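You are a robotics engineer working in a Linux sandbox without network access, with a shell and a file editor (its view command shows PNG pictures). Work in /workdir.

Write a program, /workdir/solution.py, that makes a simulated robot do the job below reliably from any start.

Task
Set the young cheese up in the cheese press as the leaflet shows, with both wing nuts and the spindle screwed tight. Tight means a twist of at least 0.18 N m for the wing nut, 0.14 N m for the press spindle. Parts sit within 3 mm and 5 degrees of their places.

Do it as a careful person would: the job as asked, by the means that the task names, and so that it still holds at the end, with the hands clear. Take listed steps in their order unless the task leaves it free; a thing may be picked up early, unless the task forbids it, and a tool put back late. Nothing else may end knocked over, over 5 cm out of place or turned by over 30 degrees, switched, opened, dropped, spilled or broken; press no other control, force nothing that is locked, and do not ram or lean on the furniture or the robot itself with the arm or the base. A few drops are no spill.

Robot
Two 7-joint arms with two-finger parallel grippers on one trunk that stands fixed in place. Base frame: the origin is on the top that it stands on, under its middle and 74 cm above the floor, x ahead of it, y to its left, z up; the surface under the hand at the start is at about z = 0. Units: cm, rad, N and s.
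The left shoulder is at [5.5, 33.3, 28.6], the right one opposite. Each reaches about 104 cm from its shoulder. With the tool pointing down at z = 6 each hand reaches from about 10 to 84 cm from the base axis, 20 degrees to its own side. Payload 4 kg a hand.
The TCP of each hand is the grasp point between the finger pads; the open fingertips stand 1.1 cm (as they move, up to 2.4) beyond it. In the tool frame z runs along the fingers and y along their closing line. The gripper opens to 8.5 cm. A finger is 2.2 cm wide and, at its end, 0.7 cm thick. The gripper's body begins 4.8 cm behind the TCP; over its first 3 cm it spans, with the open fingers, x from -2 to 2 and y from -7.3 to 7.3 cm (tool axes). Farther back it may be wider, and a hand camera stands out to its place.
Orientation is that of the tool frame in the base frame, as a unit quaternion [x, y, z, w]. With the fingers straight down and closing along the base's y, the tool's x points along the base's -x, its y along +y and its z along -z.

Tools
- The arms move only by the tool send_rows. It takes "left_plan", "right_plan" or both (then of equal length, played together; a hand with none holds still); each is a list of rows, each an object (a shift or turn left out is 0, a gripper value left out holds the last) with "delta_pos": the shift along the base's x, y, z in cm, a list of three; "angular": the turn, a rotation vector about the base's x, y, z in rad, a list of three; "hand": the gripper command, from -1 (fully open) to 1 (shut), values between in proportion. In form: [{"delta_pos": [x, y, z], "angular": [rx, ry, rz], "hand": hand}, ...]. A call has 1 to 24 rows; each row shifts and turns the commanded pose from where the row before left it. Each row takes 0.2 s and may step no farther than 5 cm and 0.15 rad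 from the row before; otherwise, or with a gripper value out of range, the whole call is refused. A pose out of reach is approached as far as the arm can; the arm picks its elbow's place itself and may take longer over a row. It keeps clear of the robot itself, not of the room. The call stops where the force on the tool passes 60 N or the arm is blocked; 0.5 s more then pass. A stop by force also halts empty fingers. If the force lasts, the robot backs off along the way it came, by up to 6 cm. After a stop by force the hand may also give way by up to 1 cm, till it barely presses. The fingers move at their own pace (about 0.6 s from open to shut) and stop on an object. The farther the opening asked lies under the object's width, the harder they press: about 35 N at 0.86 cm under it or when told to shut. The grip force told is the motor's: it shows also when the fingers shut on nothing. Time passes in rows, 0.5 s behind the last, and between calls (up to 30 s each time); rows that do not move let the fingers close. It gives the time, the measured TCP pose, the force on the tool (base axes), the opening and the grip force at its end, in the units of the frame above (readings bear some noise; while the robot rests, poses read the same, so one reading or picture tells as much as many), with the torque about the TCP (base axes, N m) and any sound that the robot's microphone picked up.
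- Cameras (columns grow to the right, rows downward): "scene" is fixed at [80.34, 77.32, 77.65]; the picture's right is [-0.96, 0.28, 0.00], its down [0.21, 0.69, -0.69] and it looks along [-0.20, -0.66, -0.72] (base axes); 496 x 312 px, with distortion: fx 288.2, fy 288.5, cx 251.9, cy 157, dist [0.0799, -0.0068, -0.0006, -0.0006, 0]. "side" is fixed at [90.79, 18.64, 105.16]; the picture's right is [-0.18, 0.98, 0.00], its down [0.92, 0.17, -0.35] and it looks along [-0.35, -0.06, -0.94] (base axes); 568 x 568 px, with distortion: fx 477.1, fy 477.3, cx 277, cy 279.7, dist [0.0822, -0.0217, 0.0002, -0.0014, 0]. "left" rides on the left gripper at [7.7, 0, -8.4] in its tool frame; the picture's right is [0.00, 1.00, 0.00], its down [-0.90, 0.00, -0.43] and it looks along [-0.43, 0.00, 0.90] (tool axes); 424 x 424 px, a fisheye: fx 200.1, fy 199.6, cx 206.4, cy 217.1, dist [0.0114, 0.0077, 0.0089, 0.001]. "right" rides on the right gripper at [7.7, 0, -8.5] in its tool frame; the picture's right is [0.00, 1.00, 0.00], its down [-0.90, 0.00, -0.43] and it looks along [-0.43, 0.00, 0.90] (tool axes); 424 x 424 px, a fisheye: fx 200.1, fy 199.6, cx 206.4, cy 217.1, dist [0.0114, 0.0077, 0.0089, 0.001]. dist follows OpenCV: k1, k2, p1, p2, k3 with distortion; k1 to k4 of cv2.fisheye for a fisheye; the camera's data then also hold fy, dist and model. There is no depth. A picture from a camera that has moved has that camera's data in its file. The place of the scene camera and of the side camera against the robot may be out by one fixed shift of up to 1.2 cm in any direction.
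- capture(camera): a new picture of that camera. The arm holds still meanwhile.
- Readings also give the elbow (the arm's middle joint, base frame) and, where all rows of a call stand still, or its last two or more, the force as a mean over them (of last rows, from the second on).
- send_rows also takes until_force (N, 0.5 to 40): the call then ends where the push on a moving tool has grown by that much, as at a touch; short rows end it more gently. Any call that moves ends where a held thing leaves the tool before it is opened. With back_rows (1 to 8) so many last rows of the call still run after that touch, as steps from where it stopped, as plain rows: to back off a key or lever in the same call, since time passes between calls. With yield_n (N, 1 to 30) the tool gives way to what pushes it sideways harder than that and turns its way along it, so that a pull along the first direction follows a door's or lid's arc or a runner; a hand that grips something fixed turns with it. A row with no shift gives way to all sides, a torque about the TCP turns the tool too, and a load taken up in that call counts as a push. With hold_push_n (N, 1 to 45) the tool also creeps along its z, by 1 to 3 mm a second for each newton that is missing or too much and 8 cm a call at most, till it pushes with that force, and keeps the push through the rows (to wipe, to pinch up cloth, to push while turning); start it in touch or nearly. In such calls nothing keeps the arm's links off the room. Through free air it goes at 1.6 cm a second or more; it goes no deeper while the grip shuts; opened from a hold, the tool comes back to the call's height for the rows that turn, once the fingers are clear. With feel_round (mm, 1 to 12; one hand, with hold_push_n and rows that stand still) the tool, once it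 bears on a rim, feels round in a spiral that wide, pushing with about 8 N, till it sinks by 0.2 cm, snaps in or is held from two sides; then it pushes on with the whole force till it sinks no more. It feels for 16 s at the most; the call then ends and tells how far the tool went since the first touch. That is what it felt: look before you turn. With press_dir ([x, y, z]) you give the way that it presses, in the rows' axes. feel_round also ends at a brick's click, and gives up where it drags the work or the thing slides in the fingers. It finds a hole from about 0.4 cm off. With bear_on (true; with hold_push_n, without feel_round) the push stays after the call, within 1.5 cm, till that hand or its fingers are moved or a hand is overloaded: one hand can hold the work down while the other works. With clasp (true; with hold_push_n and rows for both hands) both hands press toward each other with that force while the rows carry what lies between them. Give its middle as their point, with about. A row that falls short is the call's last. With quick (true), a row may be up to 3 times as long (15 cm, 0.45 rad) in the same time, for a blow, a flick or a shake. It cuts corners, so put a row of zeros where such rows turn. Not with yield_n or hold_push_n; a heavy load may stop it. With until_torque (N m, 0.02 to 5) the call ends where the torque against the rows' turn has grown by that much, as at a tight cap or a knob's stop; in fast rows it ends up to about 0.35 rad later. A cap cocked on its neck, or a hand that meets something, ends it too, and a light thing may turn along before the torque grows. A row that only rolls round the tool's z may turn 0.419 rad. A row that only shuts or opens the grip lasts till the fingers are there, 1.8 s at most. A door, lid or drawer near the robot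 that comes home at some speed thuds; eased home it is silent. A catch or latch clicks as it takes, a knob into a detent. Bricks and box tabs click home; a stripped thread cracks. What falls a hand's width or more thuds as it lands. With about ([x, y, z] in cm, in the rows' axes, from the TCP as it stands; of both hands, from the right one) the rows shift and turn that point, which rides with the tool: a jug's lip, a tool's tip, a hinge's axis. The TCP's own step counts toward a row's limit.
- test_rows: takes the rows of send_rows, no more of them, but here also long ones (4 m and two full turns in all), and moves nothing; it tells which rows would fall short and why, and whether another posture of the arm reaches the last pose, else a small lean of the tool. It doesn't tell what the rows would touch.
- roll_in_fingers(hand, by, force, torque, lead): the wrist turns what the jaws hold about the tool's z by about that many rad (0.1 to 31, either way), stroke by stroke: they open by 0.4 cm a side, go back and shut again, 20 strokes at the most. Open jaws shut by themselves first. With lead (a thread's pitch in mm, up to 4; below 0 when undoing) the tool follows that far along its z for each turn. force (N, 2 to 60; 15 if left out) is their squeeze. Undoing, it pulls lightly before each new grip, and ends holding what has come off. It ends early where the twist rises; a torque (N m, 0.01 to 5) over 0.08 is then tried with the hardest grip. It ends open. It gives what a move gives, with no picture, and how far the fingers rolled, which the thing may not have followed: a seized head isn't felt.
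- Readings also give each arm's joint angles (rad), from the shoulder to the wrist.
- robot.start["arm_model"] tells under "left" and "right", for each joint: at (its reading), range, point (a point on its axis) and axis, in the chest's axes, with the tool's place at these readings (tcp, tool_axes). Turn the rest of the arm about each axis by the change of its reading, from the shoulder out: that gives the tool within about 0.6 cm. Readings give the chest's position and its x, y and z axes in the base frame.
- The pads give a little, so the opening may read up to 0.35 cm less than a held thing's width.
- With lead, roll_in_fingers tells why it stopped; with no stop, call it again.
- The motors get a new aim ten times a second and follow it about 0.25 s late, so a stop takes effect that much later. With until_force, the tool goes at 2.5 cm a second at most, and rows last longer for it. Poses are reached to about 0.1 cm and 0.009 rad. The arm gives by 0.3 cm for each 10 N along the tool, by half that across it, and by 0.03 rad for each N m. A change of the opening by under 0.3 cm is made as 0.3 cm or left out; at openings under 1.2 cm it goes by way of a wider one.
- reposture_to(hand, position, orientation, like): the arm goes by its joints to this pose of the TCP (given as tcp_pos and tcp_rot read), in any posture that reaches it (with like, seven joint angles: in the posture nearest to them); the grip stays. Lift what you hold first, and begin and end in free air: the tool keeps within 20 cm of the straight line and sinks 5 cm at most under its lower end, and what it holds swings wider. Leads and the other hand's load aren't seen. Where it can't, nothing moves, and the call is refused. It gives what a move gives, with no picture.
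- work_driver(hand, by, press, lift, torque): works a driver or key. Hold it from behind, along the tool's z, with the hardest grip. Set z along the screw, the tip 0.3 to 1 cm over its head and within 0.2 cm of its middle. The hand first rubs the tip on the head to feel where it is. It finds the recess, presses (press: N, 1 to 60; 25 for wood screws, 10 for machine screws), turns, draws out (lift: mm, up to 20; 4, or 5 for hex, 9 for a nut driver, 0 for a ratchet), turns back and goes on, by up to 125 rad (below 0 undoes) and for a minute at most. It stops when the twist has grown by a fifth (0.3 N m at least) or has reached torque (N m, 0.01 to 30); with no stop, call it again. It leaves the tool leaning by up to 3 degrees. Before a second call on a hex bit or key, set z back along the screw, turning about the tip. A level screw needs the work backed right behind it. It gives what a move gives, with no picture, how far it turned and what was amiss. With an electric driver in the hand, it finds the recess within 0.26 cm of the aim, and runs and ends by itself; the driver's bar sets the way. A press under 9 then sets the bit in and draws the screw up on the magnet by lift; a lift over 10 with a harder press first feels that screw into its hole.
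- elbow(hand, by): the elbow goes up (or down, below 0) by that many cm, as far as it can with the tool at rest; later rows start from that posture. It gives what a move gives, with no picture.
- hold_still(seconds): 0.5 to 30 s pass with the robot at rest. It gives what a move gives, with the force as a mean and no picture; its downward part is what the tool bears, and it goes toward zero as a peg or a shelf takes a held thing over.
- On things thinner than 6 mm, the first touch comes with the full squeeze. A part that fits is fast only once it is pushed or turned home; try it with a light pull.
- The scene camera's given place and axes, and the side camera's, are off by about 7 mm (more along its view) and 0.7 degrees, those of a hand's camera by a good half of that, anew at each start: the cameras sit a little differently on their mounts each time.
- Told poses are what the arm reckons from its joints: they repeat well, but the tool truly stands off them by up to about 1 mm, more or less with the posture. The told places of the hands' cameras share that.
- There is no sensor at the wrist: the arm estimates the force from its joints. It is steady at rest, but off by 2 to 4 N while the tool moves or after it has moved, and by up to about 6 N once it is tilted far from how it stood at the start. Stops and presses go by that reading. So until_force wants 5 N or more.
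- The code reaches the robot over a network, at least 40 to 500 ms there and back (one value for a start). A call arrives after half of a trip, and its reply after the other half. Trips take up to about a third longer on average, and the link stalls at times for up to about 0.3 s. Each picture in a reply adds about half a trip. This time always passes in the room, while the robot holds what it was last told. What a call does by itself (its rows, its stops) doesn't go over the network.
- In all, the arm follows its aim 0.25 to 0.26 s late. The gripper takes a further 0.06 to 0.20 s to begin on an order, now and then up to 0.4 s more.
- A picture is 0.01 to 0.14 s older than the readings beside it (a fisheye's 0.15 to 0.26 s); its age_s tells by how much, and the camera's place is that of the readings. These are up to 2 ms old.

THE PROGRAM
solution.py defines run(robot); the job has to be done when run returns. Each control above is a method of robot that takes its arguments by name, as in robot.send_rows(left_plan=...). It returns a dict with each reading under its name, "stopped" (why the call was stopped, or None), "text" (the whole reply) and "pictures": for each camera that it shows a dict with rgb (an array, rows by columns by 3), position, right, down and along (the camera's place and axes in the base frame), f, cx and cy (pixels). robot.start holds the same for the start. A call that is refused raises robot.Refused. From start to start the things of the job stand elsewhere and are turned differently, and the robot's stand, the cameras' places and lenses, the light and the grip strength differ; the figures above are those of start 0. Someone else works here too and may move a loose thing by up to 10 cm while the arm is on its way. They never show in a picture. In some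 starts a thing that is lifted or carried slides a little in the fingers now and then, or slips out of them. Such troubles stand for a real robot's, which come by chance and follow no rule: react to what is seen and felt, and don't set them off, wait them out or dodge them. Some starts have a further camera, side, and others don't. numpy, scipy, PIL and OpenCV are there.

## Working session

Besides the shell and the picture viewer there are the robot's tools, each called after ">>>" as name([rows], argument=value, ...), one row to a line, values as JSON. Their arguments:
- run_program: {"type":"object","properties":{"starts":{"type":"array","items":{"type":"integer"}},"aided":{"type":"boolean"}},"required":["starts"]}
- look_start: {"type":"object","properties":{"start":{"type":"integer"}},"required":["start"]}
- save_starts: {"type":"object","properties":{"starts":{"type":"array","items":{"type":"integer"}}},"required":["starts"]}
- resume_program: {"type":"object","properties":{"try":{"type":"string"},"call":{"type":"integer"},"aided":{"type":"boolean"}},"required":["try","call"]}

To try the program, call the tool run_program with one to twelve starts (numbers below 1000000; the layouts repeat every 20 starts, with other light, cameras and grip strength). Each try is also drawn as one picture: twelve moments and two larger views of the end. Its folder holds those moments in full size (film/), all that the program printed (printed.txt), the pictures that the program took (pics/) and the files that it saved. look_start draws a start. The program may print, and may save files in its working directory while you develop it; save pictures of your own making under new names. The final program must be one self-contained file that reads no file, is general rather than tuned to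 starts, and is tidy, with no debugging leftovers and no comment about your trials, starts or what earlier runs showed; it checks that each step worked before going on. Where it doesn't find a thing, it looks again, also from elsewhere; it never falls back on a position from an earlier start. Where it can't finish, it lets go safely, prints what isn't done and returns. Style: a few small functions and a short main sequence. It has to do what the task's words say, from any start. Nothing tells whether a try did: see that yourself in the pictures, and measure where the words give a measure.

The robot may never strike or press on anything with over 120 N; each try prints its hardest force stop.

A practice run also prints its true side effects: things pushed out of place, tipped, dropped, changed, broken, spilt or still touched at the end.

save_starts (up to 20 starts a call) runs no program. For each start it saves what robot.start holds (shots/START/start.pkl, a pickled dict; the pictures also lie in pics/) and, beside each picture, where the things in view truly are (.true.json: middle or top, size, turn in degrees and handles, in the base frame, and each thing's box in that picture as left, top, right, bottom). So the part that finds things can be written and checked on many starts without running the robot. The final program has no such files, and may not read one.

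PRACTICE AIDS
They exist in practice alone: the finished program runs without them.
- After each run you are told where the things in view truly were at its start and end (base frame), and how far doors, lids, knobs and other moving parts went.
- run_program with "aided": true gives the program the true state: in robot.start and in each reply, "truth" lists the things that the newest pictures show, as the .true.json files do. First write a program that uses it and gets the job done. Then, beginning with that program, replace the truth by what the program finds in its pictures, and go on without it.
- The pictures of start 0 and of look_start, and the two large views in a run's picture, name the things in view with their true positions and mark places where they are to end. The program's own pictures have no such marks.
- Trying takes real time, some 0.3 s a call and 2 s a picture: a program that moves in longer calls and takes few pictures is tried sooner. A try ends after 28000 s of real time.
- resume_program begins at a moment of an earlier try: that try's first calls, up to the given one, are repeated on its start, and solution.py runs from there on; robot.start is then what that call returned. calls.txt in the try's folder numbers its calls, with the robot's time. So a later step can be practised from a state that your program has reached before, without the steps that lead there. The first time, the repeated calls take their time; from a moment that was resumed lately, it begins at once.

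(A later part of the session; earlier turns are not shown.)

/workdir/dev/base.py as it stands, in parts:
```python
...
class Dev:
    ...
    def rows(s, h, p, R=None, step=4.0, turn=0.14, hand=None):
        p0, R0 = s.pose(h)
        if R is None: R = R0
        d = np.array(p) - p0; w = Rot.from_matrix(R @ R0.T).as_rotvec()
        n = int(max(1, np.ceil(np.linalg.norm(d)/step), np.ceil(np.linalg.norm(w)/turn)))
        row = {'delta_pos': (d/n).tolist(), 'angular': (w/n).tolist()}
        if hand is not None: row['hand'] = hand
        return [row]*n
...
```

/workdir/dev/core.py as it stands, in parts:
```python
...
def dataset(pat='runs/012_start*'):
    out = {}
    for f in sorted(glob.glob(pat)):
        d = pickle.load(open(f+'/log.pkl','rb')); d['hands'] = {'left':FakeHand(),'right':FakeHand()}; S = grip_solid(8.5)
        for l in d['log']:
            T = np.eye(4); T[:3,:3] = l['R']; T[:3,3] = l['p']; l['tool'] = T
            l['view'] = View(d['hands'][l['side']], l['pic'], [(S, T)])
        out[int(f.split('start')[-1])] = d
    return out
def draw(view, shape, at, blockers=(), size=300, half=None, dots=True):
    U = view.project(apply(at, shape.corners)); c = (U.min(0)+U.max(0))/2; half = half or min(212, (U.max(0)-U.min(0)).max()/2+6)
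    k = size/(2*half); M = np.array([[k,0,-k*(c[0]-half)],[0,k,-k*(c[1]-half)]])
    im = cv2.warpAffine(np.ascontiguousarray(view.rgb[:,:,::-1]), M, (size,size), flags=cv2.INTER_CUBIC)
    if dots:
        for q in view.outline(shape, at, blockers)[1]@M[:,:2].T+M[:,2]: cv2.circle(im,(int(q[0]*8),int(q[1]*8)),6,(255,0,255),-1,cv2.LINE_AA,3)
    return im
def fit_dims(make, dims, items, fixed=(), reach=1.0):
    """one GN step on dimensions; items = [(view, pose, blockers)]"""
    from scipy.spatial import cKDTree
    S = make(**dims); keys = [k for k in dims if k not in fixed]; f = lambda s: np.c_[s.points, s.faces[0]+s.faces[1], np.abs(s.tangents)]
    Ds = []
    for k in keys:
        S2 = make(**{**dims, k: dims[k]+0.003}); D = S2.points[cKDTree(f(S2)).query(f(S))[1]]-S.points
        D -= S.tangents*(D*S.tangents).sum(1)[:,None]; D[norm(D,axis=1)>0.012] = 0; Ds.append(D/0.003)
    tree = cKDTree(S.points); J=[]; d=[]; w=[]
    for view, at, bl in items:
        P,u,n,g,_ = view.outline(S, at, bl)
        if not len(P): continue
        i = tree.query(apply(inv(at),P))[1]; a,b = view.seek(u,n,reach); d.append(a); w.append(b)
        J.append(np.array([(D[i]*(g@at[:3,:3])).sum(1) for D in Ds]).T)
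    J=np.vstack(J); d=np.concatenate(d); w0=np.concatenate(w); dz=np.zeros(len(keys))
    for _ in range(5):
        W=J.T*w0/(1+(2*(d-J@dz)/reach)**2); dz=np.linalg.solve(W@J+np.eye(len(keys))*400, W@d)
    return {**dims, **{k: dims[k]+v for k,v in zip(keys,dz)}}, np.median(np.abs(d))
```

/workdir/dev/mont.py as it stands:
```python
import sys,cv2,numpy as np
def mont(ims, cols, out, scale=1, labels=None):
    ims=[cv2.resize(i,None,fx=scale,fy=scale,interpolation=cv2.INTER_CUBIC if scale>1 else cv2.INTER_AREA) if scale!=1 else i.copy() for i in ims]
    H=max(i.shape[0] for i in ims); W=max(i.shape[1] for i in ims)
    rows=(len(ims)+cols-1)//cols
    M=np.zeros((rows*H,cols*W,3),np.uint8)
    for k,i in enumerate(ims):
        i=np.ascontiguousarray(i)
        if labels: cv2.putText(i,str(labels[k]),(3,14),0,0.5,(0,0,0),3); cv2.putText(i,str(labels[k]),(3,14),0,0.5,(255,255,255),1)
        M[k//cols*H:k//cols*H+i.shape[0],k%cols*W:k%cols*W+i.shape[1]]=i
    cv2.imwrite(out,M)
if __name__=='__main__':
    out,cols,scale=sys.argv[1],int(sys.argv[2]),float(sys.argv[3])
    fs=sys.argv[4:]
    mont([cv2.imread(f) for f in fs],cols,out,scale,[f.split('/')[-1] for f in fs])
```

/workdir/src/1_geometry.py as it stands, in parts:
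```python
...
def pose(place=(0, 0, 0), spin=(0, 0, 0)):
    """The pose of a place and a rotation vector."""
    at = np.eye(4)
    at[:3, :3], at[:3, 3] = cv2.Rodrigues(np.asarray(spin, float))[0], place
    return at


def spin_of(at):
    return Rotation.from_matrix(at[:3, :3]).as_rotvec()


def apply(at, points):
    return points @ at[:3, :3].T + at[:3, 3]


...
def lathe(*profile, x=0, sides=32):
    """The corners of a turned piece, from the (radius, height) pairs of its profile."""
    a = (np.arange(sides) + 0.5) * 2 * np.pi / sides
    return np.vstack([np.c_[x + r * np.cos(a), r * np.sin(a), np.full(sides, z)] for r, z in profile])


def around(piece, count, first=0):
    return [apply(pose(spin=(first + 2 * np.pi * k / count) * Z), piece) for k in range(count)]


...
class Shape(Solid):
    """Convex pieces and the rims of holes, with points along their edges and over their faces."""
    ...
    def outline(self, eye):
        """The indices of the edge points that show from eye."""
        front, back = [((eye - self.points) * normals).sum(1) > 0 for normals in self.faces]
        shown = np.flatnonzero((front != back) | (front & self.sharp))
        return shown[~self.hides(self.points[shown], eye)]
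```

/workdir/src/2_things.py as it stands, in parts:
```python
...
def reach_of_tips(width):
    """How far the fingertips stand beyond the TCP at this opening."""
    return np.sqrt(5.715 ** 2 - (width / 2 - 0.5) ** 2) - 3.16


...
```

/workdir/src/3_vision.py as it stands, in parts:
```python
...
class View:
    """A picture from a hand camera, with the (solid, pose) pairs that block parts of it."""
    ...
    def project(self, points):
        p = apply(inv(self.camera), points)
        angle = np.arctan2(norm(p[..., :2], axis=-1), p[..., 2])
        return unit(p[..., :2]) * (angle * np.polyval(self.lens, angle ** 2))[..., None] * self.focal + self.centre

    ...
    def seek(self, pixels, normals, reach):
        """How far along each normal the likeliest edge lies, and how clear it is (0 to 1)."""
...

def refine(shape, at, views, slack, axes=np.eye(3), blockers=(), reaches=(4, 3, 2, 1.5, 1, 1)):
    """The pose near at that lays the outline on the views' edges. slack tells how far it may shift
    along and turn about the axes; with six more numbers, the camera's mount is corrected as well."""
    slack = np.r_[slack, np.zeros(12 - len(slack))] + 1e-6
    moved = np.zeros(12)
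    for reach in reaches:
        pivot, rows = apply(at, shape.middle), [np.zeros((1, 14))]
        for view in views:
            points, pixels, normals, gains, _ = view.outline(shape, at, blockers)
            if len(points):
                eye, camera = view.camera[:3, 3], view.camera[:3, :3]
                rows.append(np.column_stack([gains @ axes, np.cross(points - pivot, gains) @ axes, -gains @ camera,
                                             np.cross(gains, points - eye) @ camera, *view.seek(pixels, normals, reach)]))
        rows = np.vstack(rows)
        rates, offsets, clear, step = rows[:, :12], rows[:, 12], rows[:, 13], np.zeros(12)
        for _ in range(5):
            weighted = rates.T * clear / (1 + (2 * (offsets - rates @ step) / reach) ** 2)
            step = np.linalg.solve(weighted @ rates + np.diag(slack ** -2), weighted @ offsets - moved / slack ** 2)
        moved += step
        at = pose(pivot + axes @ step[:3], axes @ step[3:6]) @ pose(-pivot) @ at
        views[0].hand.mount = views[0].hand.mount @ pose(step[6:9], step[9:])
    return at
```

View /workdir/tmp/a.png

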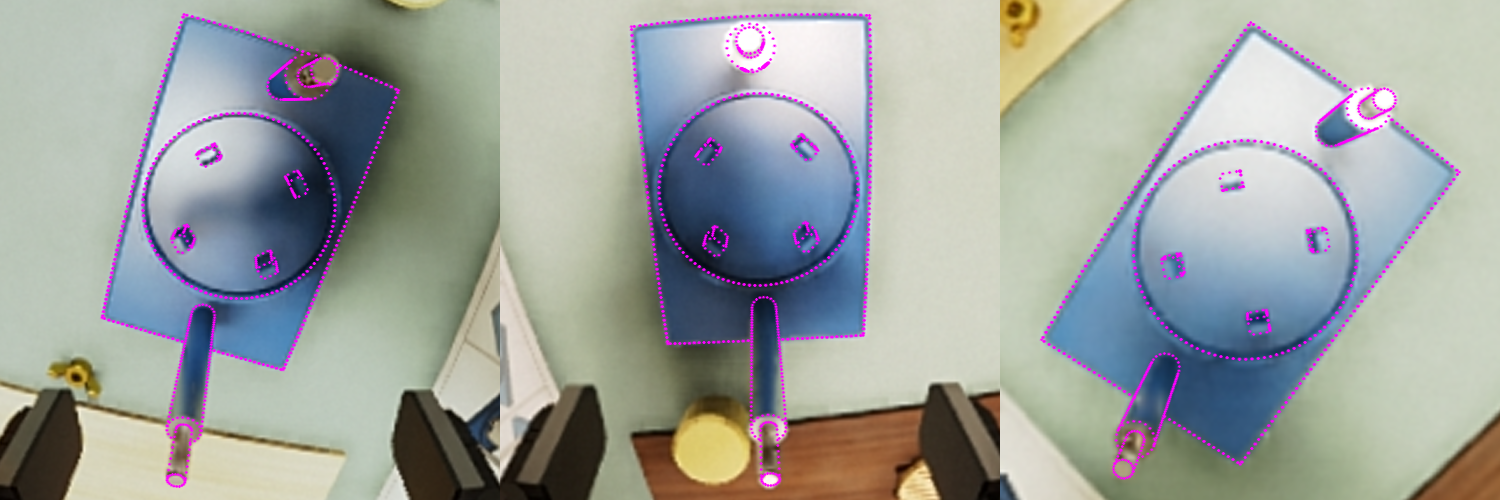

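```bash
cd /workdir && cat > dev/g4.py <<'E'
from core import *
from scipy.optimize import least_squares
D = dataset()
S = Shape([box((-9.2,9.2),(-6,6),(0.2,1.5))]+[lathe((.71,1.8),(.71,12.2),x=x,sides=20) for x in(-7,7)]+[lathe((.33,12.2),(.33,15.03),x=x,sides=20) for x in(-7,7)]
      +around(box((3.03,3.76),(-.46,.46),(1.8,3.4)),4,np.pi/4), rims=[(0,5.21,2.24,1)], step=0.3)
SL=[1,1,0,0,0,.1,.5,.5,.5,.01,.01,.01]; ims=[]
for s,d in D.items():
    t=[t for t in d['truth'] if t['name']=='cheese press'][0]
    for side in ('left','right'):
        V=[l['view'] for l in d['log'] if l['side']==side and l['tag'] in('cal','survey')]
        at=refine(S,pose([*t['centre'][:2],0],np.radians(t['yaw'])*Z),V[2:],SL,reaches=(5,4,3,2,1.5,1,1))
        obs=[]
        for v in V:
            P,u,n,g,_=v.outline(S,at)
            if len(P): a,w=v.seek(u,n,1); obs.append((v,apply(inv(at),P),u+a[:,None]*n,n,np.sqrt(w)))
        h=V[0].hand; m0=h.mount.copy(); f0=V[0].focal.copy(); c0=V[0].centre.copy()
        def res(x):
            h.mount=m0@pose(x[:3],x[3:6]); T=at@pose([x[6],x[7],0],x[8]*Z); out=[]
            for v,P,u,n,w in obs:
                v.focal=f0*(1+x[9]); v.centre=c0+x[10:12]
                out.append(((v.project(apply(T,P))-u)*n).sum(1)*w)
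            return np.concatenate(out)
        r=least_squares(res,np.zeros(12),loss='cauchy',f_scale=0.4,x_scale=[1,1,1,.03,.03,.03,1,1,.1,.02,3,3])
        sd=0.3*np.sqrt(np.diag(inv(r.jac.T@r.jac))); res(r.x); m=h.mount.copy()
        print(s,side[0],'%.3f %.3f'%(np.median(abs(res(np.zeros(12)))),np.median(abs(r.fun))),'t',m[:3,3],'r',np.degrees(spin_of(m)),'f%%: %.2f'%(100*r.x[9]),'c',r.x[10:], 'sd',sd[[2]],sd[9]*100//.01*.01,sd[10:])
        l=[l for l in d['log'] if l['side']==side][3]; w=l['width']; tp=reach_of_tips(w)
        F=Shape([box((-1.1,1.1),(w/2,w/2+.7),(tp-3.75,tp))],step=.15); v=l['view']; v.blockers=[]
        if len(ims)<12: ims.append(draw(v,F,l['tool'],size=260,half=42))
mont(ims,6,'tmp/a.png')
E
time python3 dev/g4.py
```

```text
20 l 0.269 0.234 t [ 0.06 -0.03 -0.04] r [-0.52  0.34  0.01] f%: 0.42 c [-0.25  1.43] sd [0.02] 0.05 [0.49 0.31]
20 r 0.268 0.266 t [ 0.01 -0.19  0.72] r [-0.84 -0.76  0.41] f%: -0.01 c [-3.2  0.3] sd [0.02] 0.06 [0.47 0.44]
21 l 0.255 0.254 t [ 0.26 -0.1  -0.41] r [-1.31  0.42  0.45] f%: 0.15 c [2.13 1.78] sd [0.02] 0.05 [0.43 0.35]
21 r 0.266 0.249 t [-0.04 -0.26 -0.55] r [-1.23 -0.84 -0.39] f%: -0.13 c [-2.37  2.95] sd [0.02] 0.06 [0.41 0.4 ]
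22 l 0.297 0.252 t [-0.01  0.12 -0.64] r [-0.08  0.94  0.66] f%: 0.61 c [2.34 0.44] sd [0.02] 0.05 [0.52 0.3 ]
22 r 0.296 0.271 t [ 0.18 -0.77  0.07] r [-0.68 -0.09 -0.56] f%: -0.08 c [-0.81  1.24] sd [0.02] 0.05 [0.46 0.32]
23 l 0.288 0.266 t [ 0.15 -0.03 -0.87] r [-0.55  0.77  0.  ] f%: 0.67 c [0.94 1.39] sd [0.02] 0.06 [0.47 0.38]
23 r 0.259 0.260 t [0.41 0.1  0.13] r [ 0.17 -0.01  0.15] f%: 0.01 c [-1.94 -0.34] sd [0.02] 0.05 [0.5  0.36]
24 l 0.298 0.271 t [ 0.1  -0.03  0.34] r [-0.44 -0.23  0.38] f%: 0.16 c [-1.04  1.72] sd [0.01] 0.05 [0.45 0.32]
24 r 0.270 0.261 t [-0.26 -0.29  0.03] r [-0.99 -0.09 -0.06] f%: -0.02 c [-1.16  1.93] sd [0.02] 0.05 [0.44 0.31]
25 l 0.305 0.264 t [-0.03  0.4  -0.09] r [-0.84  0.44  0.4 ] f%: 0.65 c [1.5  2.47] sd [0.02] 0.05 [0.41 0.33]
25 r 0.275 0.273 t [ 0.07 -0.09 -0.76] r [-1.16 -0.47  0.02] f%: -0.02 c [-1.28  2.42] sd [0.02] 0.05 [0.43 0.37]
27 l 0.322 0.302 t [-0.32 -0.22 -0.6 ] r [-0.45  0.2   0.55] f%: 0.46 c [0.38 1.65] sd [0.02] 0.05 [0.44 0.33]
27 r 0.353 0.345 t [-0.14  0.28 -0.82] r [-0.86 -0.36  0.3 ] f%: 0.34 c [-2.61  0.57] sd [0.02] 0.06 [0.57 0.44]
30 l 0.271 0.243 t [ 0.22 -0.15 -0.25] r [-0.85  0.18  0.02] f%: 0.62 c [-0.03  1.79] sd [0.02] 0.06 [0.39 0.37]
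30 r 0.315 0.271 t [-0.15  0.01 -0.3 ] r [-0.31 -0.09  0.04] f%: 0.08 c [-1.84 -0.32] sd [0.02] 0.06 [0.39 0.34]
31 l 0.297 0.242 t [ 0.1  -0.11  0.1 ] r [-1.02  0.48 -0.02] f%: 0.19 c [1.19 1.12] sd [0.02] 0.05 [0.42 0.29]
31 r 0.275 0.253 t [-0.29 -0.21 -0.59] r [-0.98 -0.86  0.24] f%: -0.01 c [-4.01  1.05] sd [0.02] 0.06 [0.5  0.32]
37 l 0.290 0.258 t [-0.06  0.2   0.21] r [-0.48  0.97 -0.16] f%: 0.67 c [1.58 2.1 ] sd [0.02] 0.06 [0.47 0.34]
37 r 0.309 0.282 t [0.23 0.2  0.54] r [-0.45 -0.56  0.2 ] f%: 0.15 c [-1.56 -0.34] sd [0.02] 0.05 [0.55 0.33]
real	0m10.121s
user	0m12.552s
sys	0m1.202s
```

View /workdir/tmp/a.png

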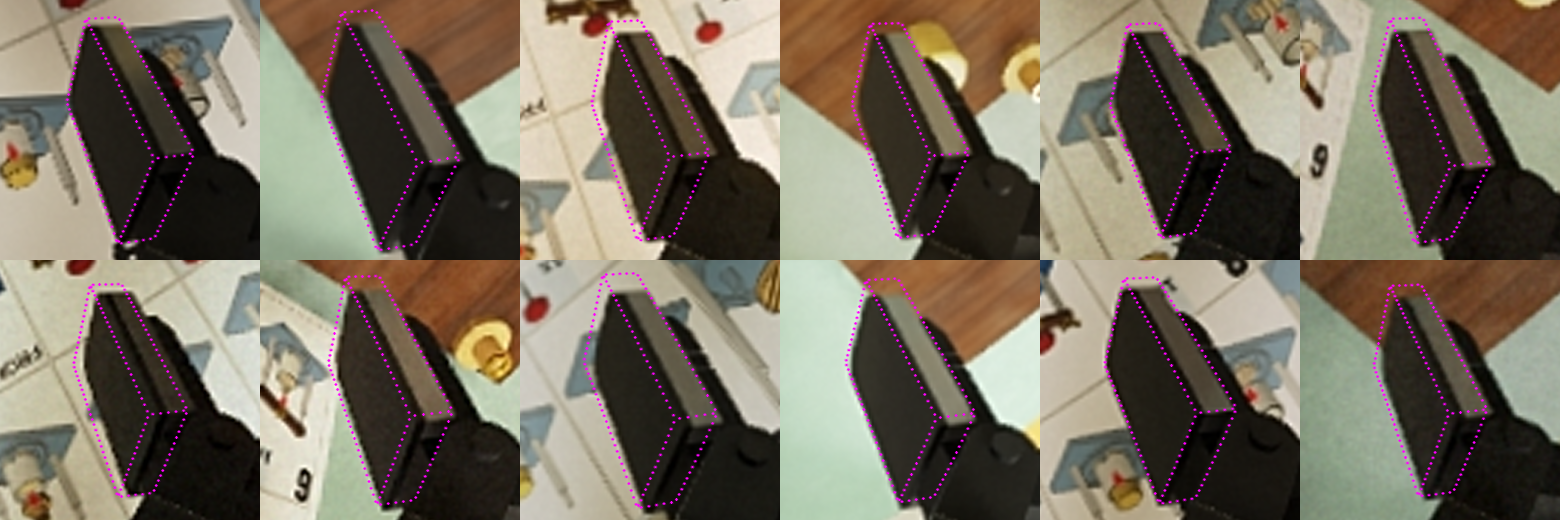

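```bash
cd /workdir && python3 - <<'E'
s=open('src/3_vision.py').read()
i=s.index('def refine(')
s=s[:i]+'''def misfits(view, shape, at, reach, axes=np.eye(3), blockers=()):
    """A row for each visible edge point: the pixels it moves as the shape shifts along and turns about
    the axes, the same as the camera does, how far off the edge in the picture lies, and how clear it is."""
    points, pixels, normals, gains, _ = view.outline(shape, at, blockers)
    if not len(points):
        return np.zeros((1, 14))
    eye, camera = view.camera[:3, 3], view.camera[:3, :3]
    return np.column_stack([gains @ axes, np.cross(points - apply(at, shape.middle), gains) @ axes,
                            -gains @ camera, np.cross(gains, points - eye) @ camera,
                            *view.seek(pixels, normals, reach)])


def best_step(rows, slack, moved, reach):
    """The step that removes the misfits, heedless of outliers, and held back by what slack is left."""
    n, slack = len(slack), np.array(slack) + 1e-6
    rates, offsets, clear, step = rows[:, :n], rows[:, 12], rows[:, 13], np.zeros(n)
    for _ in range(5):
        weighted = rates.T * clear / (1 + (2 * (offsets - rates @ step) / reach) ** 2)
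        step = np.linalg.solve(weighted @ rates + np.diag(slack ** -2), weighted @ offsets - moved / slack ** 2)
    return step


def nudged(shape, at, step, axes=np.eye(3)):
    pivot = apply(at, shape.middle)
    return pose(pivot + axes @ step[:3], axes @ step[3:6]) @ pose(-pivot) @ at


def refine(shape, at, views, slack, axes=np.eye(3), blockers=(), reaches=(4, 3, 2, 1.5, 1, 1)):
    """The pose near at that lays the outline on the views' edges; slack tells how far it may
    shift along the axes and turn about them."""
    moved = np.zeros(6)
    for reach in reaches:
        step = best_step(np.vstack([misfits(v, shape, at, reach, axes, blockers) for v in views]), slack, moved, reach)
        at, moved = nudged(shape, at, step, axes), moved + step
    return at
'''
open('src/3_vision.py','w').write(s)
E
cat > dev/g5.py <<'E'
from core import *
import sys
D = dataset()
S = Shape([box((-9.2,9.2),(-6,6),(0.2,1.5))]+[lathe((.71,1.8),(.71,12.2),x=x,sides=20) for x in(-7,7)]+[lathe((.33,12.2),(.33,15.03),x=x,sides=20) for x in(-7,7)]
      +around(box((3.03,3.76),(-.46,.46),(1.8,3.4)),4,np.pi/4), rims=[(0,5.21,2.24,1)], step=0.3)
def pads(hw,tip,base,half,out,x0): return Shape(around(box((x0-hw,x0+hw),(half,out),(base,tip)),1)+[box((x0-hw,x0+hw),(-half,-out),(base,tip))],step=.12)
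dims=dict(hw=1.1,tip=1.0,base=-2.7,half=4.27,out=4.95,x0=0)
SL=[1,1,0,0,0,.1,.5,.5,.5,.01,.01,.01]; G=[]
for s,d in D.items():
    t=[t for t in d['truth'] if t['name']=='cheese press'][0]
    for side in ('left','right'):
        L=[l for l in d['log'] if l['side']==side and l['tag'] in('cal',)]
        for l in L: l['bare']=View(d['hands'][side],l['pic'])
        G.append([s,side,L,pose([*t['centre'][:2],0],np.radians(t['yaw'])*Z),t])
def calib(g,F,reaches,usepads=1):
    s,side,L,at,t=g; h=L[0]['view'].hand; moved=np.r_[np.zeros(6),h.mount[:3,3],spin_of(h.mount)]
    for reach in reaches:
        a=np.vstack([misfits(l['view'],S,at,reach) for l in L]); b=np.vstack([misfits(l['bare'],F,l['tool'],reach) for l in L])*np.r_[np.zeros(6),np.ones(7),usepads]
        step=best_step(np.vstack([a,b]),SL,moved,reach); moved+=step; at=nudged(S,at,step); h.mount=h.mount@pose(step[6:9],step[9:])
    g[3]=at; return np.median(abs(a[:,12])),np.median(abs(b[:,12]))
for g in G: calib(g,pads(**dims),(5,4,3,2,1.5,1),0)
for it in range(8):
    dims,med=fit_dims(pads,dims,[(l['bare'],l['tool'],()) for g in G for l in g[2]],fixed=('x0',),reach=2.5 if it<2 else 1)
    F=pads(**dims); R=[calib(g,F,(3,2,1.5,1) if it==0 else (1,1)) for g in G]
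    if it in (0,4,7): print(round(med,3),{k:round(float(v),3) for k,v in dims.items()},np.mean(R,0))
for (s,side,L,at,t),r in zip(G,R): m=L[0]['view'].hand.mount; print(s,side[0],np.array(r),at[:2,3]-t['centre'][:2],m[:3,3],np.degrees(spin_of(m)),L[0]['width'])
M=np.array([np.r_[g[2][0]['view'].hand.mount[:3,3],np.degrees(spin_of(g[2][0]['view'].hand.mount))] for g in G]); print(M.mean(0),M.std(0))
mont([draw(g[2][1]['bare'],F,g[2][1]['tool'],size=520,half=110)[150:370] for g in G[:6]],3,'tmp/a.png')
E
time python3 dev/g5.py
```

```text
1.143 {'hw': 1.14, 'tip': 1.007, 'base': -2.675, 'half': 4.334, 'out': 4.937, 'x0': 0.0} [0.26 0.65]
0.592 {'hw': 1.179, 'tip': 1.108, 'base': -2.685, 'half': 4.351, 'out': 4.902, 'x0': 0.0} [0.26 0.61]
0.585 {'hw': 1.182, 'tip': 1.123, 'base': -2.68, 'half': 4.355, 'out': 4.902, 'x0': 0.0} [0.26 0.6 ]
20 l [0.28 0.76] [ 0.13 -0.01] [0.11 0.08 0.11] [ 0.08  0.4  -0.28] 8.53
20 r [0.27 0.53] [0.04 0.05] [-0.02 -0.15  0.79] [-0.64  0.21  0.43] 8.53
21 l [0.25 0.59] [ 0.07 -0.05] [ 0.13 -0.15 -0.39] [-0.89  0.02  0.49] 8.52
21 r [0.26 0.45] [ 0.08 -0.03] [-0.06 -0.22 -0.62] [-0.32 -0.17 -0.12] 8.52
22 l [0.23 0.65] [ 0.1  -0.11] [-0.07  0.21 -0.43] [0.2  0.43 0.48] 8.51
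22 r [0.23 0.58] [ 0.03 -0.05] [ 0.16 -0.77  0.08] [-0.32  0.2  -0.61] 8.51
23 l [0.26 0.59] [ 0.  -0.1] [ 0.05 -0.07 -0.7 ] [-0.24  0.64  0.2 ] 8.51
23 r [0.24 0.51] [ 0.03 -0.09] [0.46 0.07 0.1 ] [-0.01  0.33  0.67] 8.51
24 l [0.26 0.68] [-0.08 -0.02] [ 0.   -0.08  0.38] [-0.04  0.18  0.7 ] 8.51
24 r [0.22 0.55] [-0.02 -0.04] [-0.25 -0.35  0.02] [-0.55  0.24 -0.11] 8.51
25 l [0.26 0.73] [0.11 0.08] [-0.01  0.32  0.07] [-0.3   0.09 -0.03] 8.51
25 r [0.25 0.48] [-0.03  0.04] [ 0.05 -0.08 -0.79] [-0.46 -0.1   0.18] 8.51
27 l [0.28 0.68] [-0.1  -0.02] [-0.31 -0.33 -0.49] [-0.19  0.07  0.57] 8.52
27 r [0.34 0.53] [-0.12 -0.01] [-0.12  0.31 -0.74] [-0.67  0.4   0.22] 8.52
30 l [0.24 0.8 ] [ 0.03 -0.1 ] [ 0.17 -0.19 -0.03] [-0.39  0.34 -0.17] 8.52
30 r [0.27 0.49] [ 0.04 -0.07] [-0.18 -0.02 -0.29] [-0.46  0.49  0.07] 8.52
31 l [0.26 0.59] [0.16 0.11] [ 0.16 -0.09  0.09] [-0.71  0.09 -0.34] 8.51
31 r [0.24 0.53] [-0.01  0.05] [-0.19 -0.16 -0.58] [-0.59  0.14  0.18] 8.51
37 l [0.24 0.63] [-0.12  0.02] [-0.15  0.13  0.38] [-0.03  0.7  -0.24] 8.51
37 r [0.28 0.57] [0.05 0.01] [0.18 0.27 0.62] [-0.41 -0.02  0.25] 8.51
[ 0.01 -0.06 -0.12 -0.35  0.23  0.13] [0.18 0.25 0.45 0.28 0.23 0.35]
real	0m20.852s
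user	0m19.273s
sys	0m1.627s
```

View /workdir/tmp/a.png

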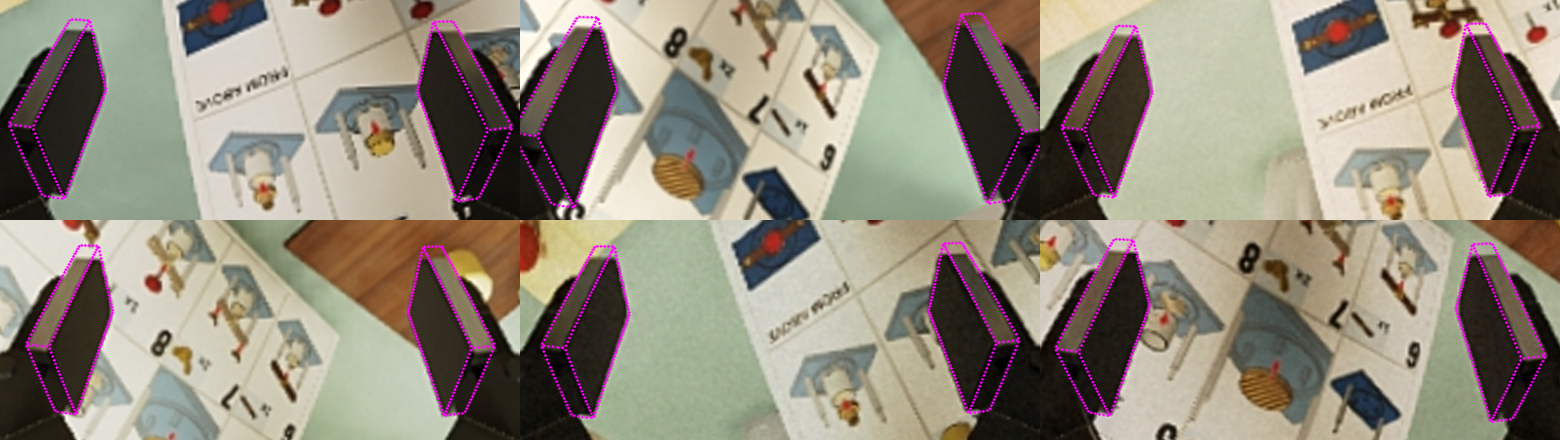

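```bash
cd /workdir && cat > dev/v3.py <<'E'
from core import *
D = dataset(); ims=[]
for s,side in ((31,'left'),(21,'right'),(24,'right')):
    A=np.array([l['pic']['rgb'] for l in D[s]['log'] if l['side']==side]).astype(np.float32)
    m=np.median(A,0); m=(255*(m/255)**0.6).astype(np.uint8)[:,:,::-1]
    ims.append(cv2.resize(np.ascontiguousarray(m[240:340,260:340]),None,fx=6.5,fy=6.5,interpolation=cv2.INTER_CUBIC))
mont(ims,3,'tmp/a.png')
E
python3 dev/v3.py
```

```text
(no output)
```

View /workdir/tmp/a.png

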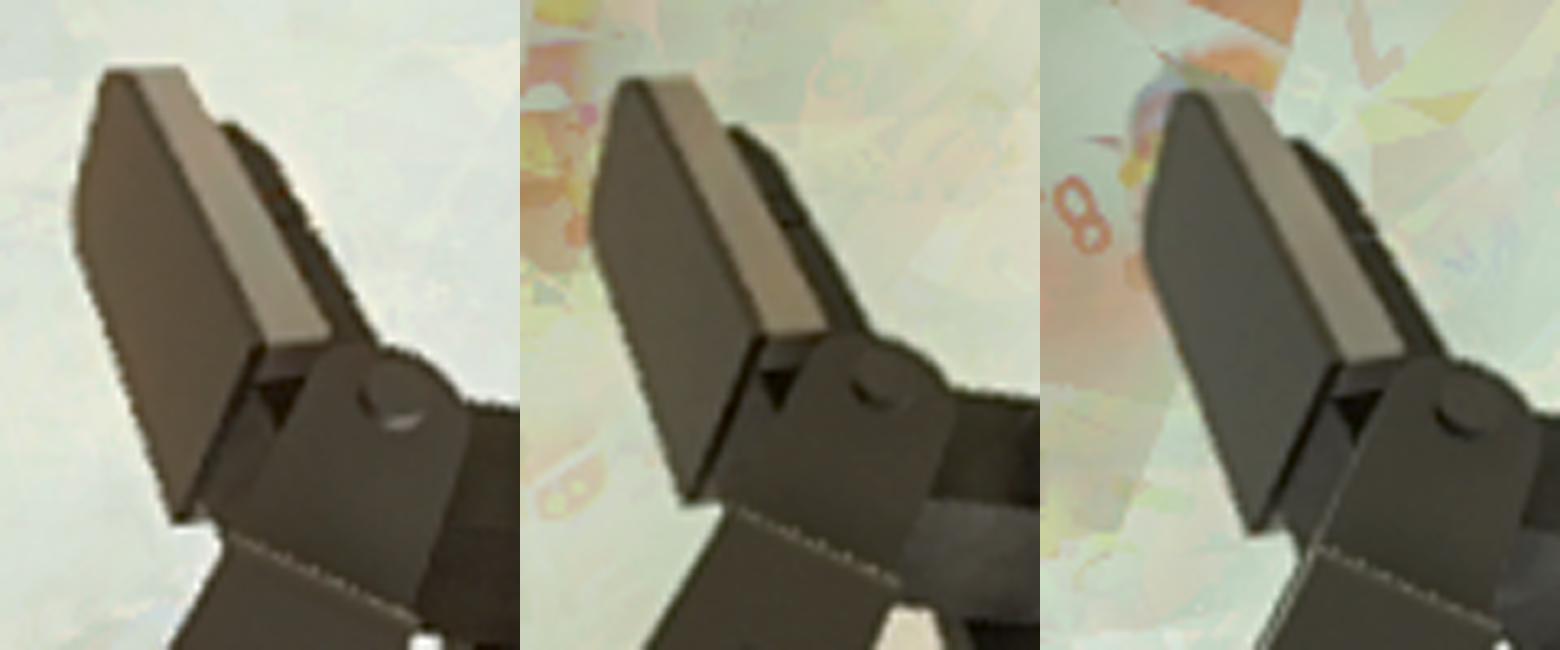

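```bash
cd /workdir && python3 - <<'E'
s=open('dev/g5.py').read()
a=s.index('def pads('); b=s.index('SL=[')
s=s[:a]+'''def pads(hw,tip,base,half,out,r,mid):
    prof=[(hw,base)]+[(hw-r+r*np.cos(a),tip-r+r*np.sin(a)) for a in np.linspace(0,np.pi/2,5)]
    P=[np.array([(s*x,y,z) for x,z in prof for s in(-1,1) for y in ys]) for ys in ((half,out),)]
    S=Shape([q for p in P for q in around(p,2)],step=.12)
    k=(abs(abs(S.points[:,1])-half)<1e-6)&(S.points[:,0]>hw-1e-6); S.points[k,1]+=np.sign(S.points[k,1])*mid
    if len(sys.argv)>1: S.sharp[:]=False; k=S.points[:,2]<base+1e-6; S.faces[0][k]=S.faces[1][k]
    return S
dims=dict(hw=1.1,tip=1.1,base=-2.68,half=4.27,out=4.95,r=.45,mid=0.1)
'''+s[b:]
s=s.replace("fixed=('x0',)","fixed=()").replace("for (s,side,L,at,t),r in zip(G,R):","for (s,side,L,at,t),r in list(zip(G,R))[:0]:")
open('dev/g5.py','w').write(s)
E
python3 dev/g5.py x; python3 dev/g5.py
```

```text
0.981 {'hw': 1.116, 'tip': 1.089, 'base': -2.68, 'half': 4.318, 'out': 4.966, 'r': 0.57, 'mid': 0.1} [0.25 0.58]
0.517 {'hw': 1.107, 'tip': 1.087, 'base': -2.68, 'half': 4.32, 'out': 4.97, 'r': 0.556, 'mid': 0.1} [0.25 0.54]
0.513 {'hw': 1.108, 'tip': 1.087, 'base': -2.68, 'half': 4.321, 'out': 4.97, 'r': 0.556, 'mid': 0.1} [0.25 0.53]
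[ 0.01 -0.08 -0.12 -0.38  0.22  0.18] [0.17 0.26 0.44 0.29 0.22 0.33]
0.999 {'hw': 1.115, 'tip': 1.086, 'base': -2.672, 'half': 4.316, 'out': 4.951, 'r': 0.57, 'mid': 0.106} [0.26 0.58]
0.534 {'hw': 1.122, 'tip': 1.093, 'base': -2.67, 'half': 4.325, 'out': 4.945, 'r': 0.587, 'mid': 0.099} [0.26 0.54]
0.532 {'hw': 1.122, 'tip': 1.094, 'base': -2.67, 'half': 4.326, 'out': 4.947, 'r': 0.586, 'mid': 0.099} [0.26 0.54]
[ 0.   -0.08 -0.12 -0.38  0.23  0.14] [0.17 0.25 0.44 0.29 0.23 0.31]
```

View /workdir/tmp/a.png

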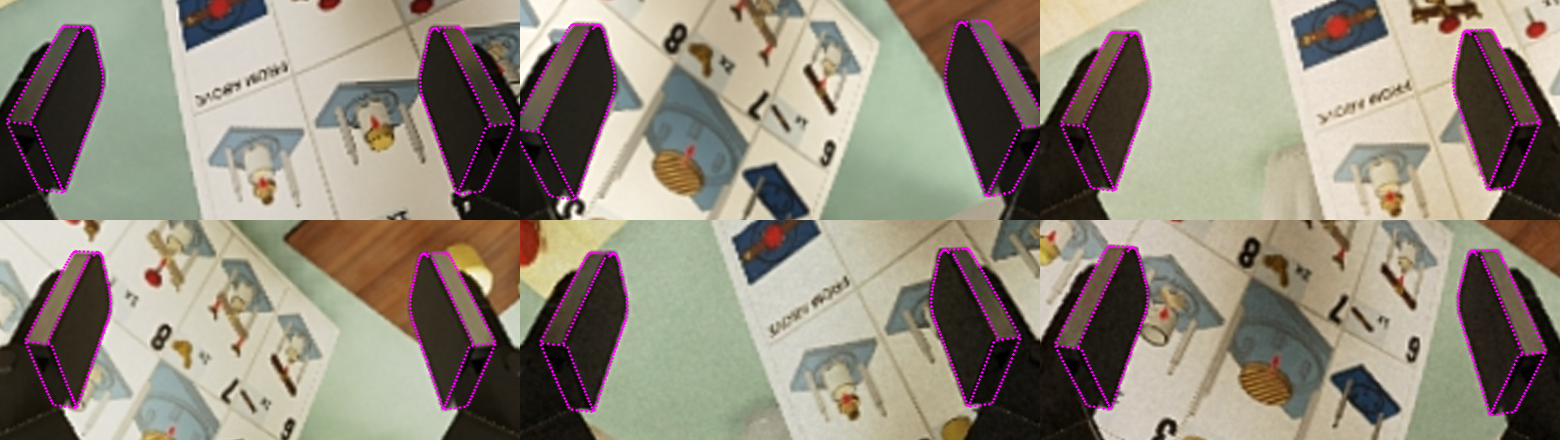

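```bash
cd /workdir && cat > dev/g6.py <<'E'
import sys
src=open('dev/g5.py').read(); exec(src[:src.index('for g in G: calib')])
from scipy.optimize import least_squares
F=pads(hw=1.11,tip=1.09,base=-2.68,half=4.32,out=4.96,r=.56,mid=.1); out=[]; pat=[]
for g in G:
    calib(g,F,(5,4,3,2),0); calib(g,F,(3,2,1.5,1,1))
    s,side,L,at,t=g; h=L[0]['view'].hand; obs=[]
    for l in L:
        for k,(v,sh,T) in enumerate(((l['view'],S,at),(l['bare'],F,l['tool']))):
            P,u,n,_,_=v.outline(sh,T); a,w=v.seek(u,n,1); obs.append((k,v,T,apply(inv(T),P),u+a[:,None]*n,n,np.sqrt(w)))
            if k: pat.append(np.c_[apply(inv(T),P),a*np.sign(((u-u[(apply(inv(T),P)[:,1]>0)].mean(0))*n).sum(1)),w])
    m0=h.mount.copy(); v=L[0]['view']; f0,c0,k0=v.focal.copy(),v.centre.copy(),list(v.lens)
    def res(x,split=False):
        h.mount=m0@pose(x[:3],x[3:6]); o=[[],[]]
        for k,v,T,P,u,n,w in obs:
            v.focal=f0*(1+x[9]); v.centre=c0+x[10:12]; v.lens=k0[:3]+[k0[3]+x[12],1]
            if k: P=P+np.outer(np.sign(P[:,1])*(x[13]+x[14]*P[:,2])+x[15],Y)
            else: T=T@pose([x[6],x[7],0],x[8]*Z)
            o[k].append(((v.project(apply(T,P))-u)*n).sum(1)*(1 if split else w))
        return [np.median(abs(np.concatenate(a))) for a in o] if split else np.concatenate(o[0]+o[1])
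    row=list(res(np.zeros(16),1))
    for free in (list(range(9))+[13,14,15], list(range(16))):
        def ex(y): x=np.zeros(16); x[free]=y; return x
        r=least_squares(lambda y:res(ex(y)),np.zeros(len(free)),loss='cauchy',f_scale=.4,x_scale='jac'); x=ex(r.x); row+=res(x,1)
    out.append(row+[x[9]*100,x[10],x[11],x[12]*100,x[13],x[14]*10,x[15],*np.degrees(spin_of(h.mount))])
out=np.array(out); print('res0 res_fingers res_all | f% cx cy k1% half splay yoff | rot'); print(out[:6]); print(out[::2].mean(0)); print(out[1::2].mean(0)); print(out.std(0))
pat=np.vstack(pat); pat=pat[pat[:,1]>0]; key=(pat[:,:3]/[.55,.3,1.2]).round()
for k in np.unique(key,axis=0):
    m=(key==k).all(1)
    if m.sum()>350: print(pat[m,:3].mean(0),m.sum(),'off %.2f sd %.2f w %.2f'%(np.median(pat[m,3]),1.48*np.median(abs(pat[m,3]-np.median(pat[m,3]))),pat[m,4].mean()))
E
time python3 dev/g6.py
```

```text
res0 res_fingers res_all | f% cx cy k1% half splay yoff | rot
[[ 0.28  0.69  0.26  0.61  0.26  0.61  0.12 -0.97  2.92  0.2   0.07 -0.02 -0.06 -0.79  0.08  0.07]
 [ 0.25  0.43  0.25  0.41  0.24  0.4  -0.08 -3.35  1.13  0.19  0.01 -0.05  0.02 -1.   -0.82  0.43]
 [ 0.26  0.56  0.24  0.55  0.24  0.54 -0.05  1.05  4.11 -0.18  0.    0.01  0.05 -2.    0.32  0.35]
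 [ 0.25  0.39  0.25  0.38  0.23  0.37 -0.17 -0.1   6.99  0.01  0.02 -0.01  0.03 -2.37 -0.23 -0.22]
 [ 0.23  0.66  0.22  0.58  0.22  0.57  0.16 -0.07  0.94 -0.29  0.06 -0.01 -0.01 -0.23  0.37  0.56]
 [ 0.23  0.46  0.22  0.46  0.23  0.45 -0.16 -0.02  1.2   0.09 -0.01 -0.01  0.01 -0.68  0.16 -0.58]]
[ 0.26  0.65  0.25  0.61  0.24  0.61  0.12 -0.36  2.15 -0.27  0.02 -0.01  0.   -0.87  0.18  0.16]
[ 0.25  0.46  0.25  0.45  0.24  0.44 -0.12 -0.89  2.85  0.23  0.01 -0.01  0.01 -1.3  -0.11  0.12]
[0.03 0.11 0.02 0.1  0.02 0.1  0.19 1.14 1.6  0.37 0.02 0.03 0.04 0.62 0.43 0.3 ]
[-1.08  4.32 -2.36] 900 off 0.03 sd 0.79 w 0.96
[-1.11  4.32 -1.25] 1000 off 0.07 sd 0.62 w 0.95
[-1.11  4.32 -0.01] 1100 off 0.04 sd 0.65 w 0.96
[-1.    4.32  0.83] 400 off 0.04 sd 0.62 w 0.96
[-0.58  4.32 -2.68] 500 off 0.08 sd 0.65 w 0.92
[-0.6   4.32  1.07] 500 off -0.09 sd 0.66 w 0.98
[-0.58  4.96 -2.68] 500 off -0.13 sd 0.84 w 0.54
[-0.    4.32 -2.68] 500 off 0.09 sd 0.64 w 0.92
[-0.    4.32  1.09] 500 off -0.13 sd 0.66 w 0.98
[-0.    4.96 -2.68] 500 off -0.38 sd 0.85 w 0.72
[ 0.58  4.32 -2.68] 500 off 0.03 sd 0.66 w 0.97
[0.6  4.32 1.07] 500 off -0.09 sd 0.70 w 0.98
[ 0.58  4.96 -2.68] 500 off -0.39 sd 0.74 w 0.87
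[1.   4.32 0.83] 400 off -0.02 sd 0.85 w 0.98
[ 1.11  4.45 -2.39] 1000 off 0.20 sd 0.82 w 0.95
[ 1.11  4.42 -1.25] 1000 off 0.11 sd 0.75 w 0.96
[ 1.11  4.42 -0.06] 1000 off 0.14 sd 0.69 w 0.96
[ 1.08  4.96 -2.36] 900 off 0.08 sd 0.78 w 0.93
[ 1.11  4.96 -1.25] 1000 off 0.15 sd 0.71 w 0.96
[ 1.11  4.96 -0.01] 1100 off -0.07 sd 0.75 w 0.95
real	0m17.753s
user	0m26.378s
sys	0m1.102s
```

```bash
cd /workdir && cat > dev/g7.py <<'E'
from core import *
np.set_printoptions(precision=3)
D=dataset('runs/012_start2[01]')
for s,d in D.items():
  for side in('left','right'):
    L=[l for l in d['log'] if l['side']==side]
    M=np.array([np.r_[(inv(l['tool'])@l['view'].told)[:3,3],np.degrees(spin_of(inv(l['tool'])@l['view'].told))] for l in L])
    print(s,side,M.mean(0),M.std(0))
print(L[0]['pic']['position'],L[0]['pic']['right'],L[0]['pic']['along'],L[0]['pic']['down'],L[0]['p'],d['start']['left_tcp_rot'], [l['pic']['age_s'] for l in L])
print(M[:7]); print([ (l['pic']['f'],l['pic']['cx']) for l in L[:3]])
E
python3 dev/g7.py
```

```text
20 left [  7.748   0.044  -8.491 -19.899 -19.931  88.415] [0.03  0.055 0.029 0.047 0.078 0.046]
20 right [  7.708   0.033  -8.528 -19.935 -19.921  88.385] [0.026 0.026 0.041 0.066 0.05  0.053]
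21 left [  7.683   0.088  -8.49  -19.974 -20.042  88.37 ] [0.06  0.046 0.016 0.057 0.059 0.039]
21 right [  7.675   0.054  -8.542 -19.965 -20.021  88.402] [0.026 0.026 0.019 0.044 0.05  0.049]
[ 52.75 -39.96  32.5 ] [-0.    -1.     0.007] [-0.432 -0.006 -0.902] [-0.902  0.003  0.432] [ 45.02 -39.97  23.97] [0.0, 1.0, 0.0, 0.0] [0.192, 0.172, 0.189, 0.179, 0.178, 0.182, 0.191, 0.189, 0.195, 0.172, 0.178, 0.177, 0.183, 0.173, 0.189]
[[  7.713   0.058  -8.545 -19.939 -20.074  88.365]
 [  7.714   0.06   -8.499 -19.951 -20.088  88.329]
 [  7.65   -0.031  -8.539 -19.902 -19.938  88.451]
 [  7.663   0.05   -8.526 -19.965 -20.082  88.349]
 [  7.709   0.071  -8.569 -19.935 -19.984  88.435]
 [  7.681   0.064  -8.543 -20.001 -20.074  88.37 ]
 [  7.648   0.035  -8.551 -19.966 -19.954  88.44 ]]
[(200.1, 206.4), (200.1, 206.4), (200.1, 206.4)]
```

```bash
cd /workdir && python3 - <<'E'
s=open('dev/core.py').read()
s=s.replace("        out[int(f","""        for side in ('left','right'):
            L = [l for l in d['log'] if l['side']==side]; M = [inv(l['tool'])@l['view'].told for l in L]
            C = pose(np.mean([m[:3,3] for m in M],0), np.mean([spin_of(m) for m in M],0))
            for l in L: l['tool'] = l['view'].told@inv(C)
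        out[int(f""")
open('dev/core.py','w').write(s)
E
python3 dev/g5.py; python3 dev/g6.py | head -10
```

```text
0.869 {'hw': 1.114, 'tip': 1.073, 'base': -2.676, 'half': 4.316, 'out': 4.947, 'r': 0.552, 'mid': 0.109} [0.26 0.18]
0.166 {'hw': 1.113, 'tip': 1.072, 'base': -2.677, 'half': 4.314, 'out': 4.949, 'r': 0.568, 'mid': 0.115} [0.26 0.17]
0.163 {'hw': 1.113, 'tip': 1.073, 'base': -2.676, 'half': 4.314, 'out': 4.95, 'r': 0.567, 'mid': 0.115} [0.26 0.17]
[-0.02 -0.06 -0.12 -0.35  0.28  0.07] [0.17 0.25 0.44 0.26 0.25 0.27]
res0 res_fingers res_all | f% cx cy k1% half splay yoff | rot
[[ 0.27  0.19  0.27  0.19  0.26  0.17 -0.08 -2.32  5.45 -0.03  0.02 -0.03 -0.01 -1.5  -0.18 -0.12]
 [ 0.26  0.19  0.25  0.19  0.24  0.18 -0.27 -2.37  3.01  0.22  0.01 -0.03  0.03 -1.51 -0.54  0.43]
 [ 0.26  0.19  0.25  0.18  0.25  0.16 -0.12 -0.25  5.41 -0.39  0.01 -0.    0.07 -2.4   0.03  0.15]
 [ 0.26  0.19  0.25  0.18  0.23  0.16 -0.16 -0.22  7.57 -0.05  0.01 -0.03  0.03 -2.5  -0.26 -0.19]
 [ 0.23  0.2   0.23  0.2   0.23  0.19  0.08 -0.51  3.74 -0.33  0.02 -0.03 -0.   -0.96  0.27  0.58]
 [ 0.23  0.19  0.23  0.19  0.24  0.18 -0.27 -0.65  3.   -0.    0.01 -0.02 -0.   -1.13 -0.04 -0.56]]
[ 0.26  0.2   0.25  0.19  0.25  0.18  0.02 -0.83  4.46 -0.5   0.01 -0.02  0.01 -1.51  0.1   0.07]
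[ 0.26  0.21  0.25  0.2   0.25  0.19 -0.19 -0.82  3.9   0.14  0.01 -0.01  0.01 -1.58 -0.08  0.1 ]
[0.03 0.03 0.02 0.03 0.02 0.03 0.17 0.93 2.13 0.49 0.01 0.02 0.04 0.67 0.35 0.27]
```

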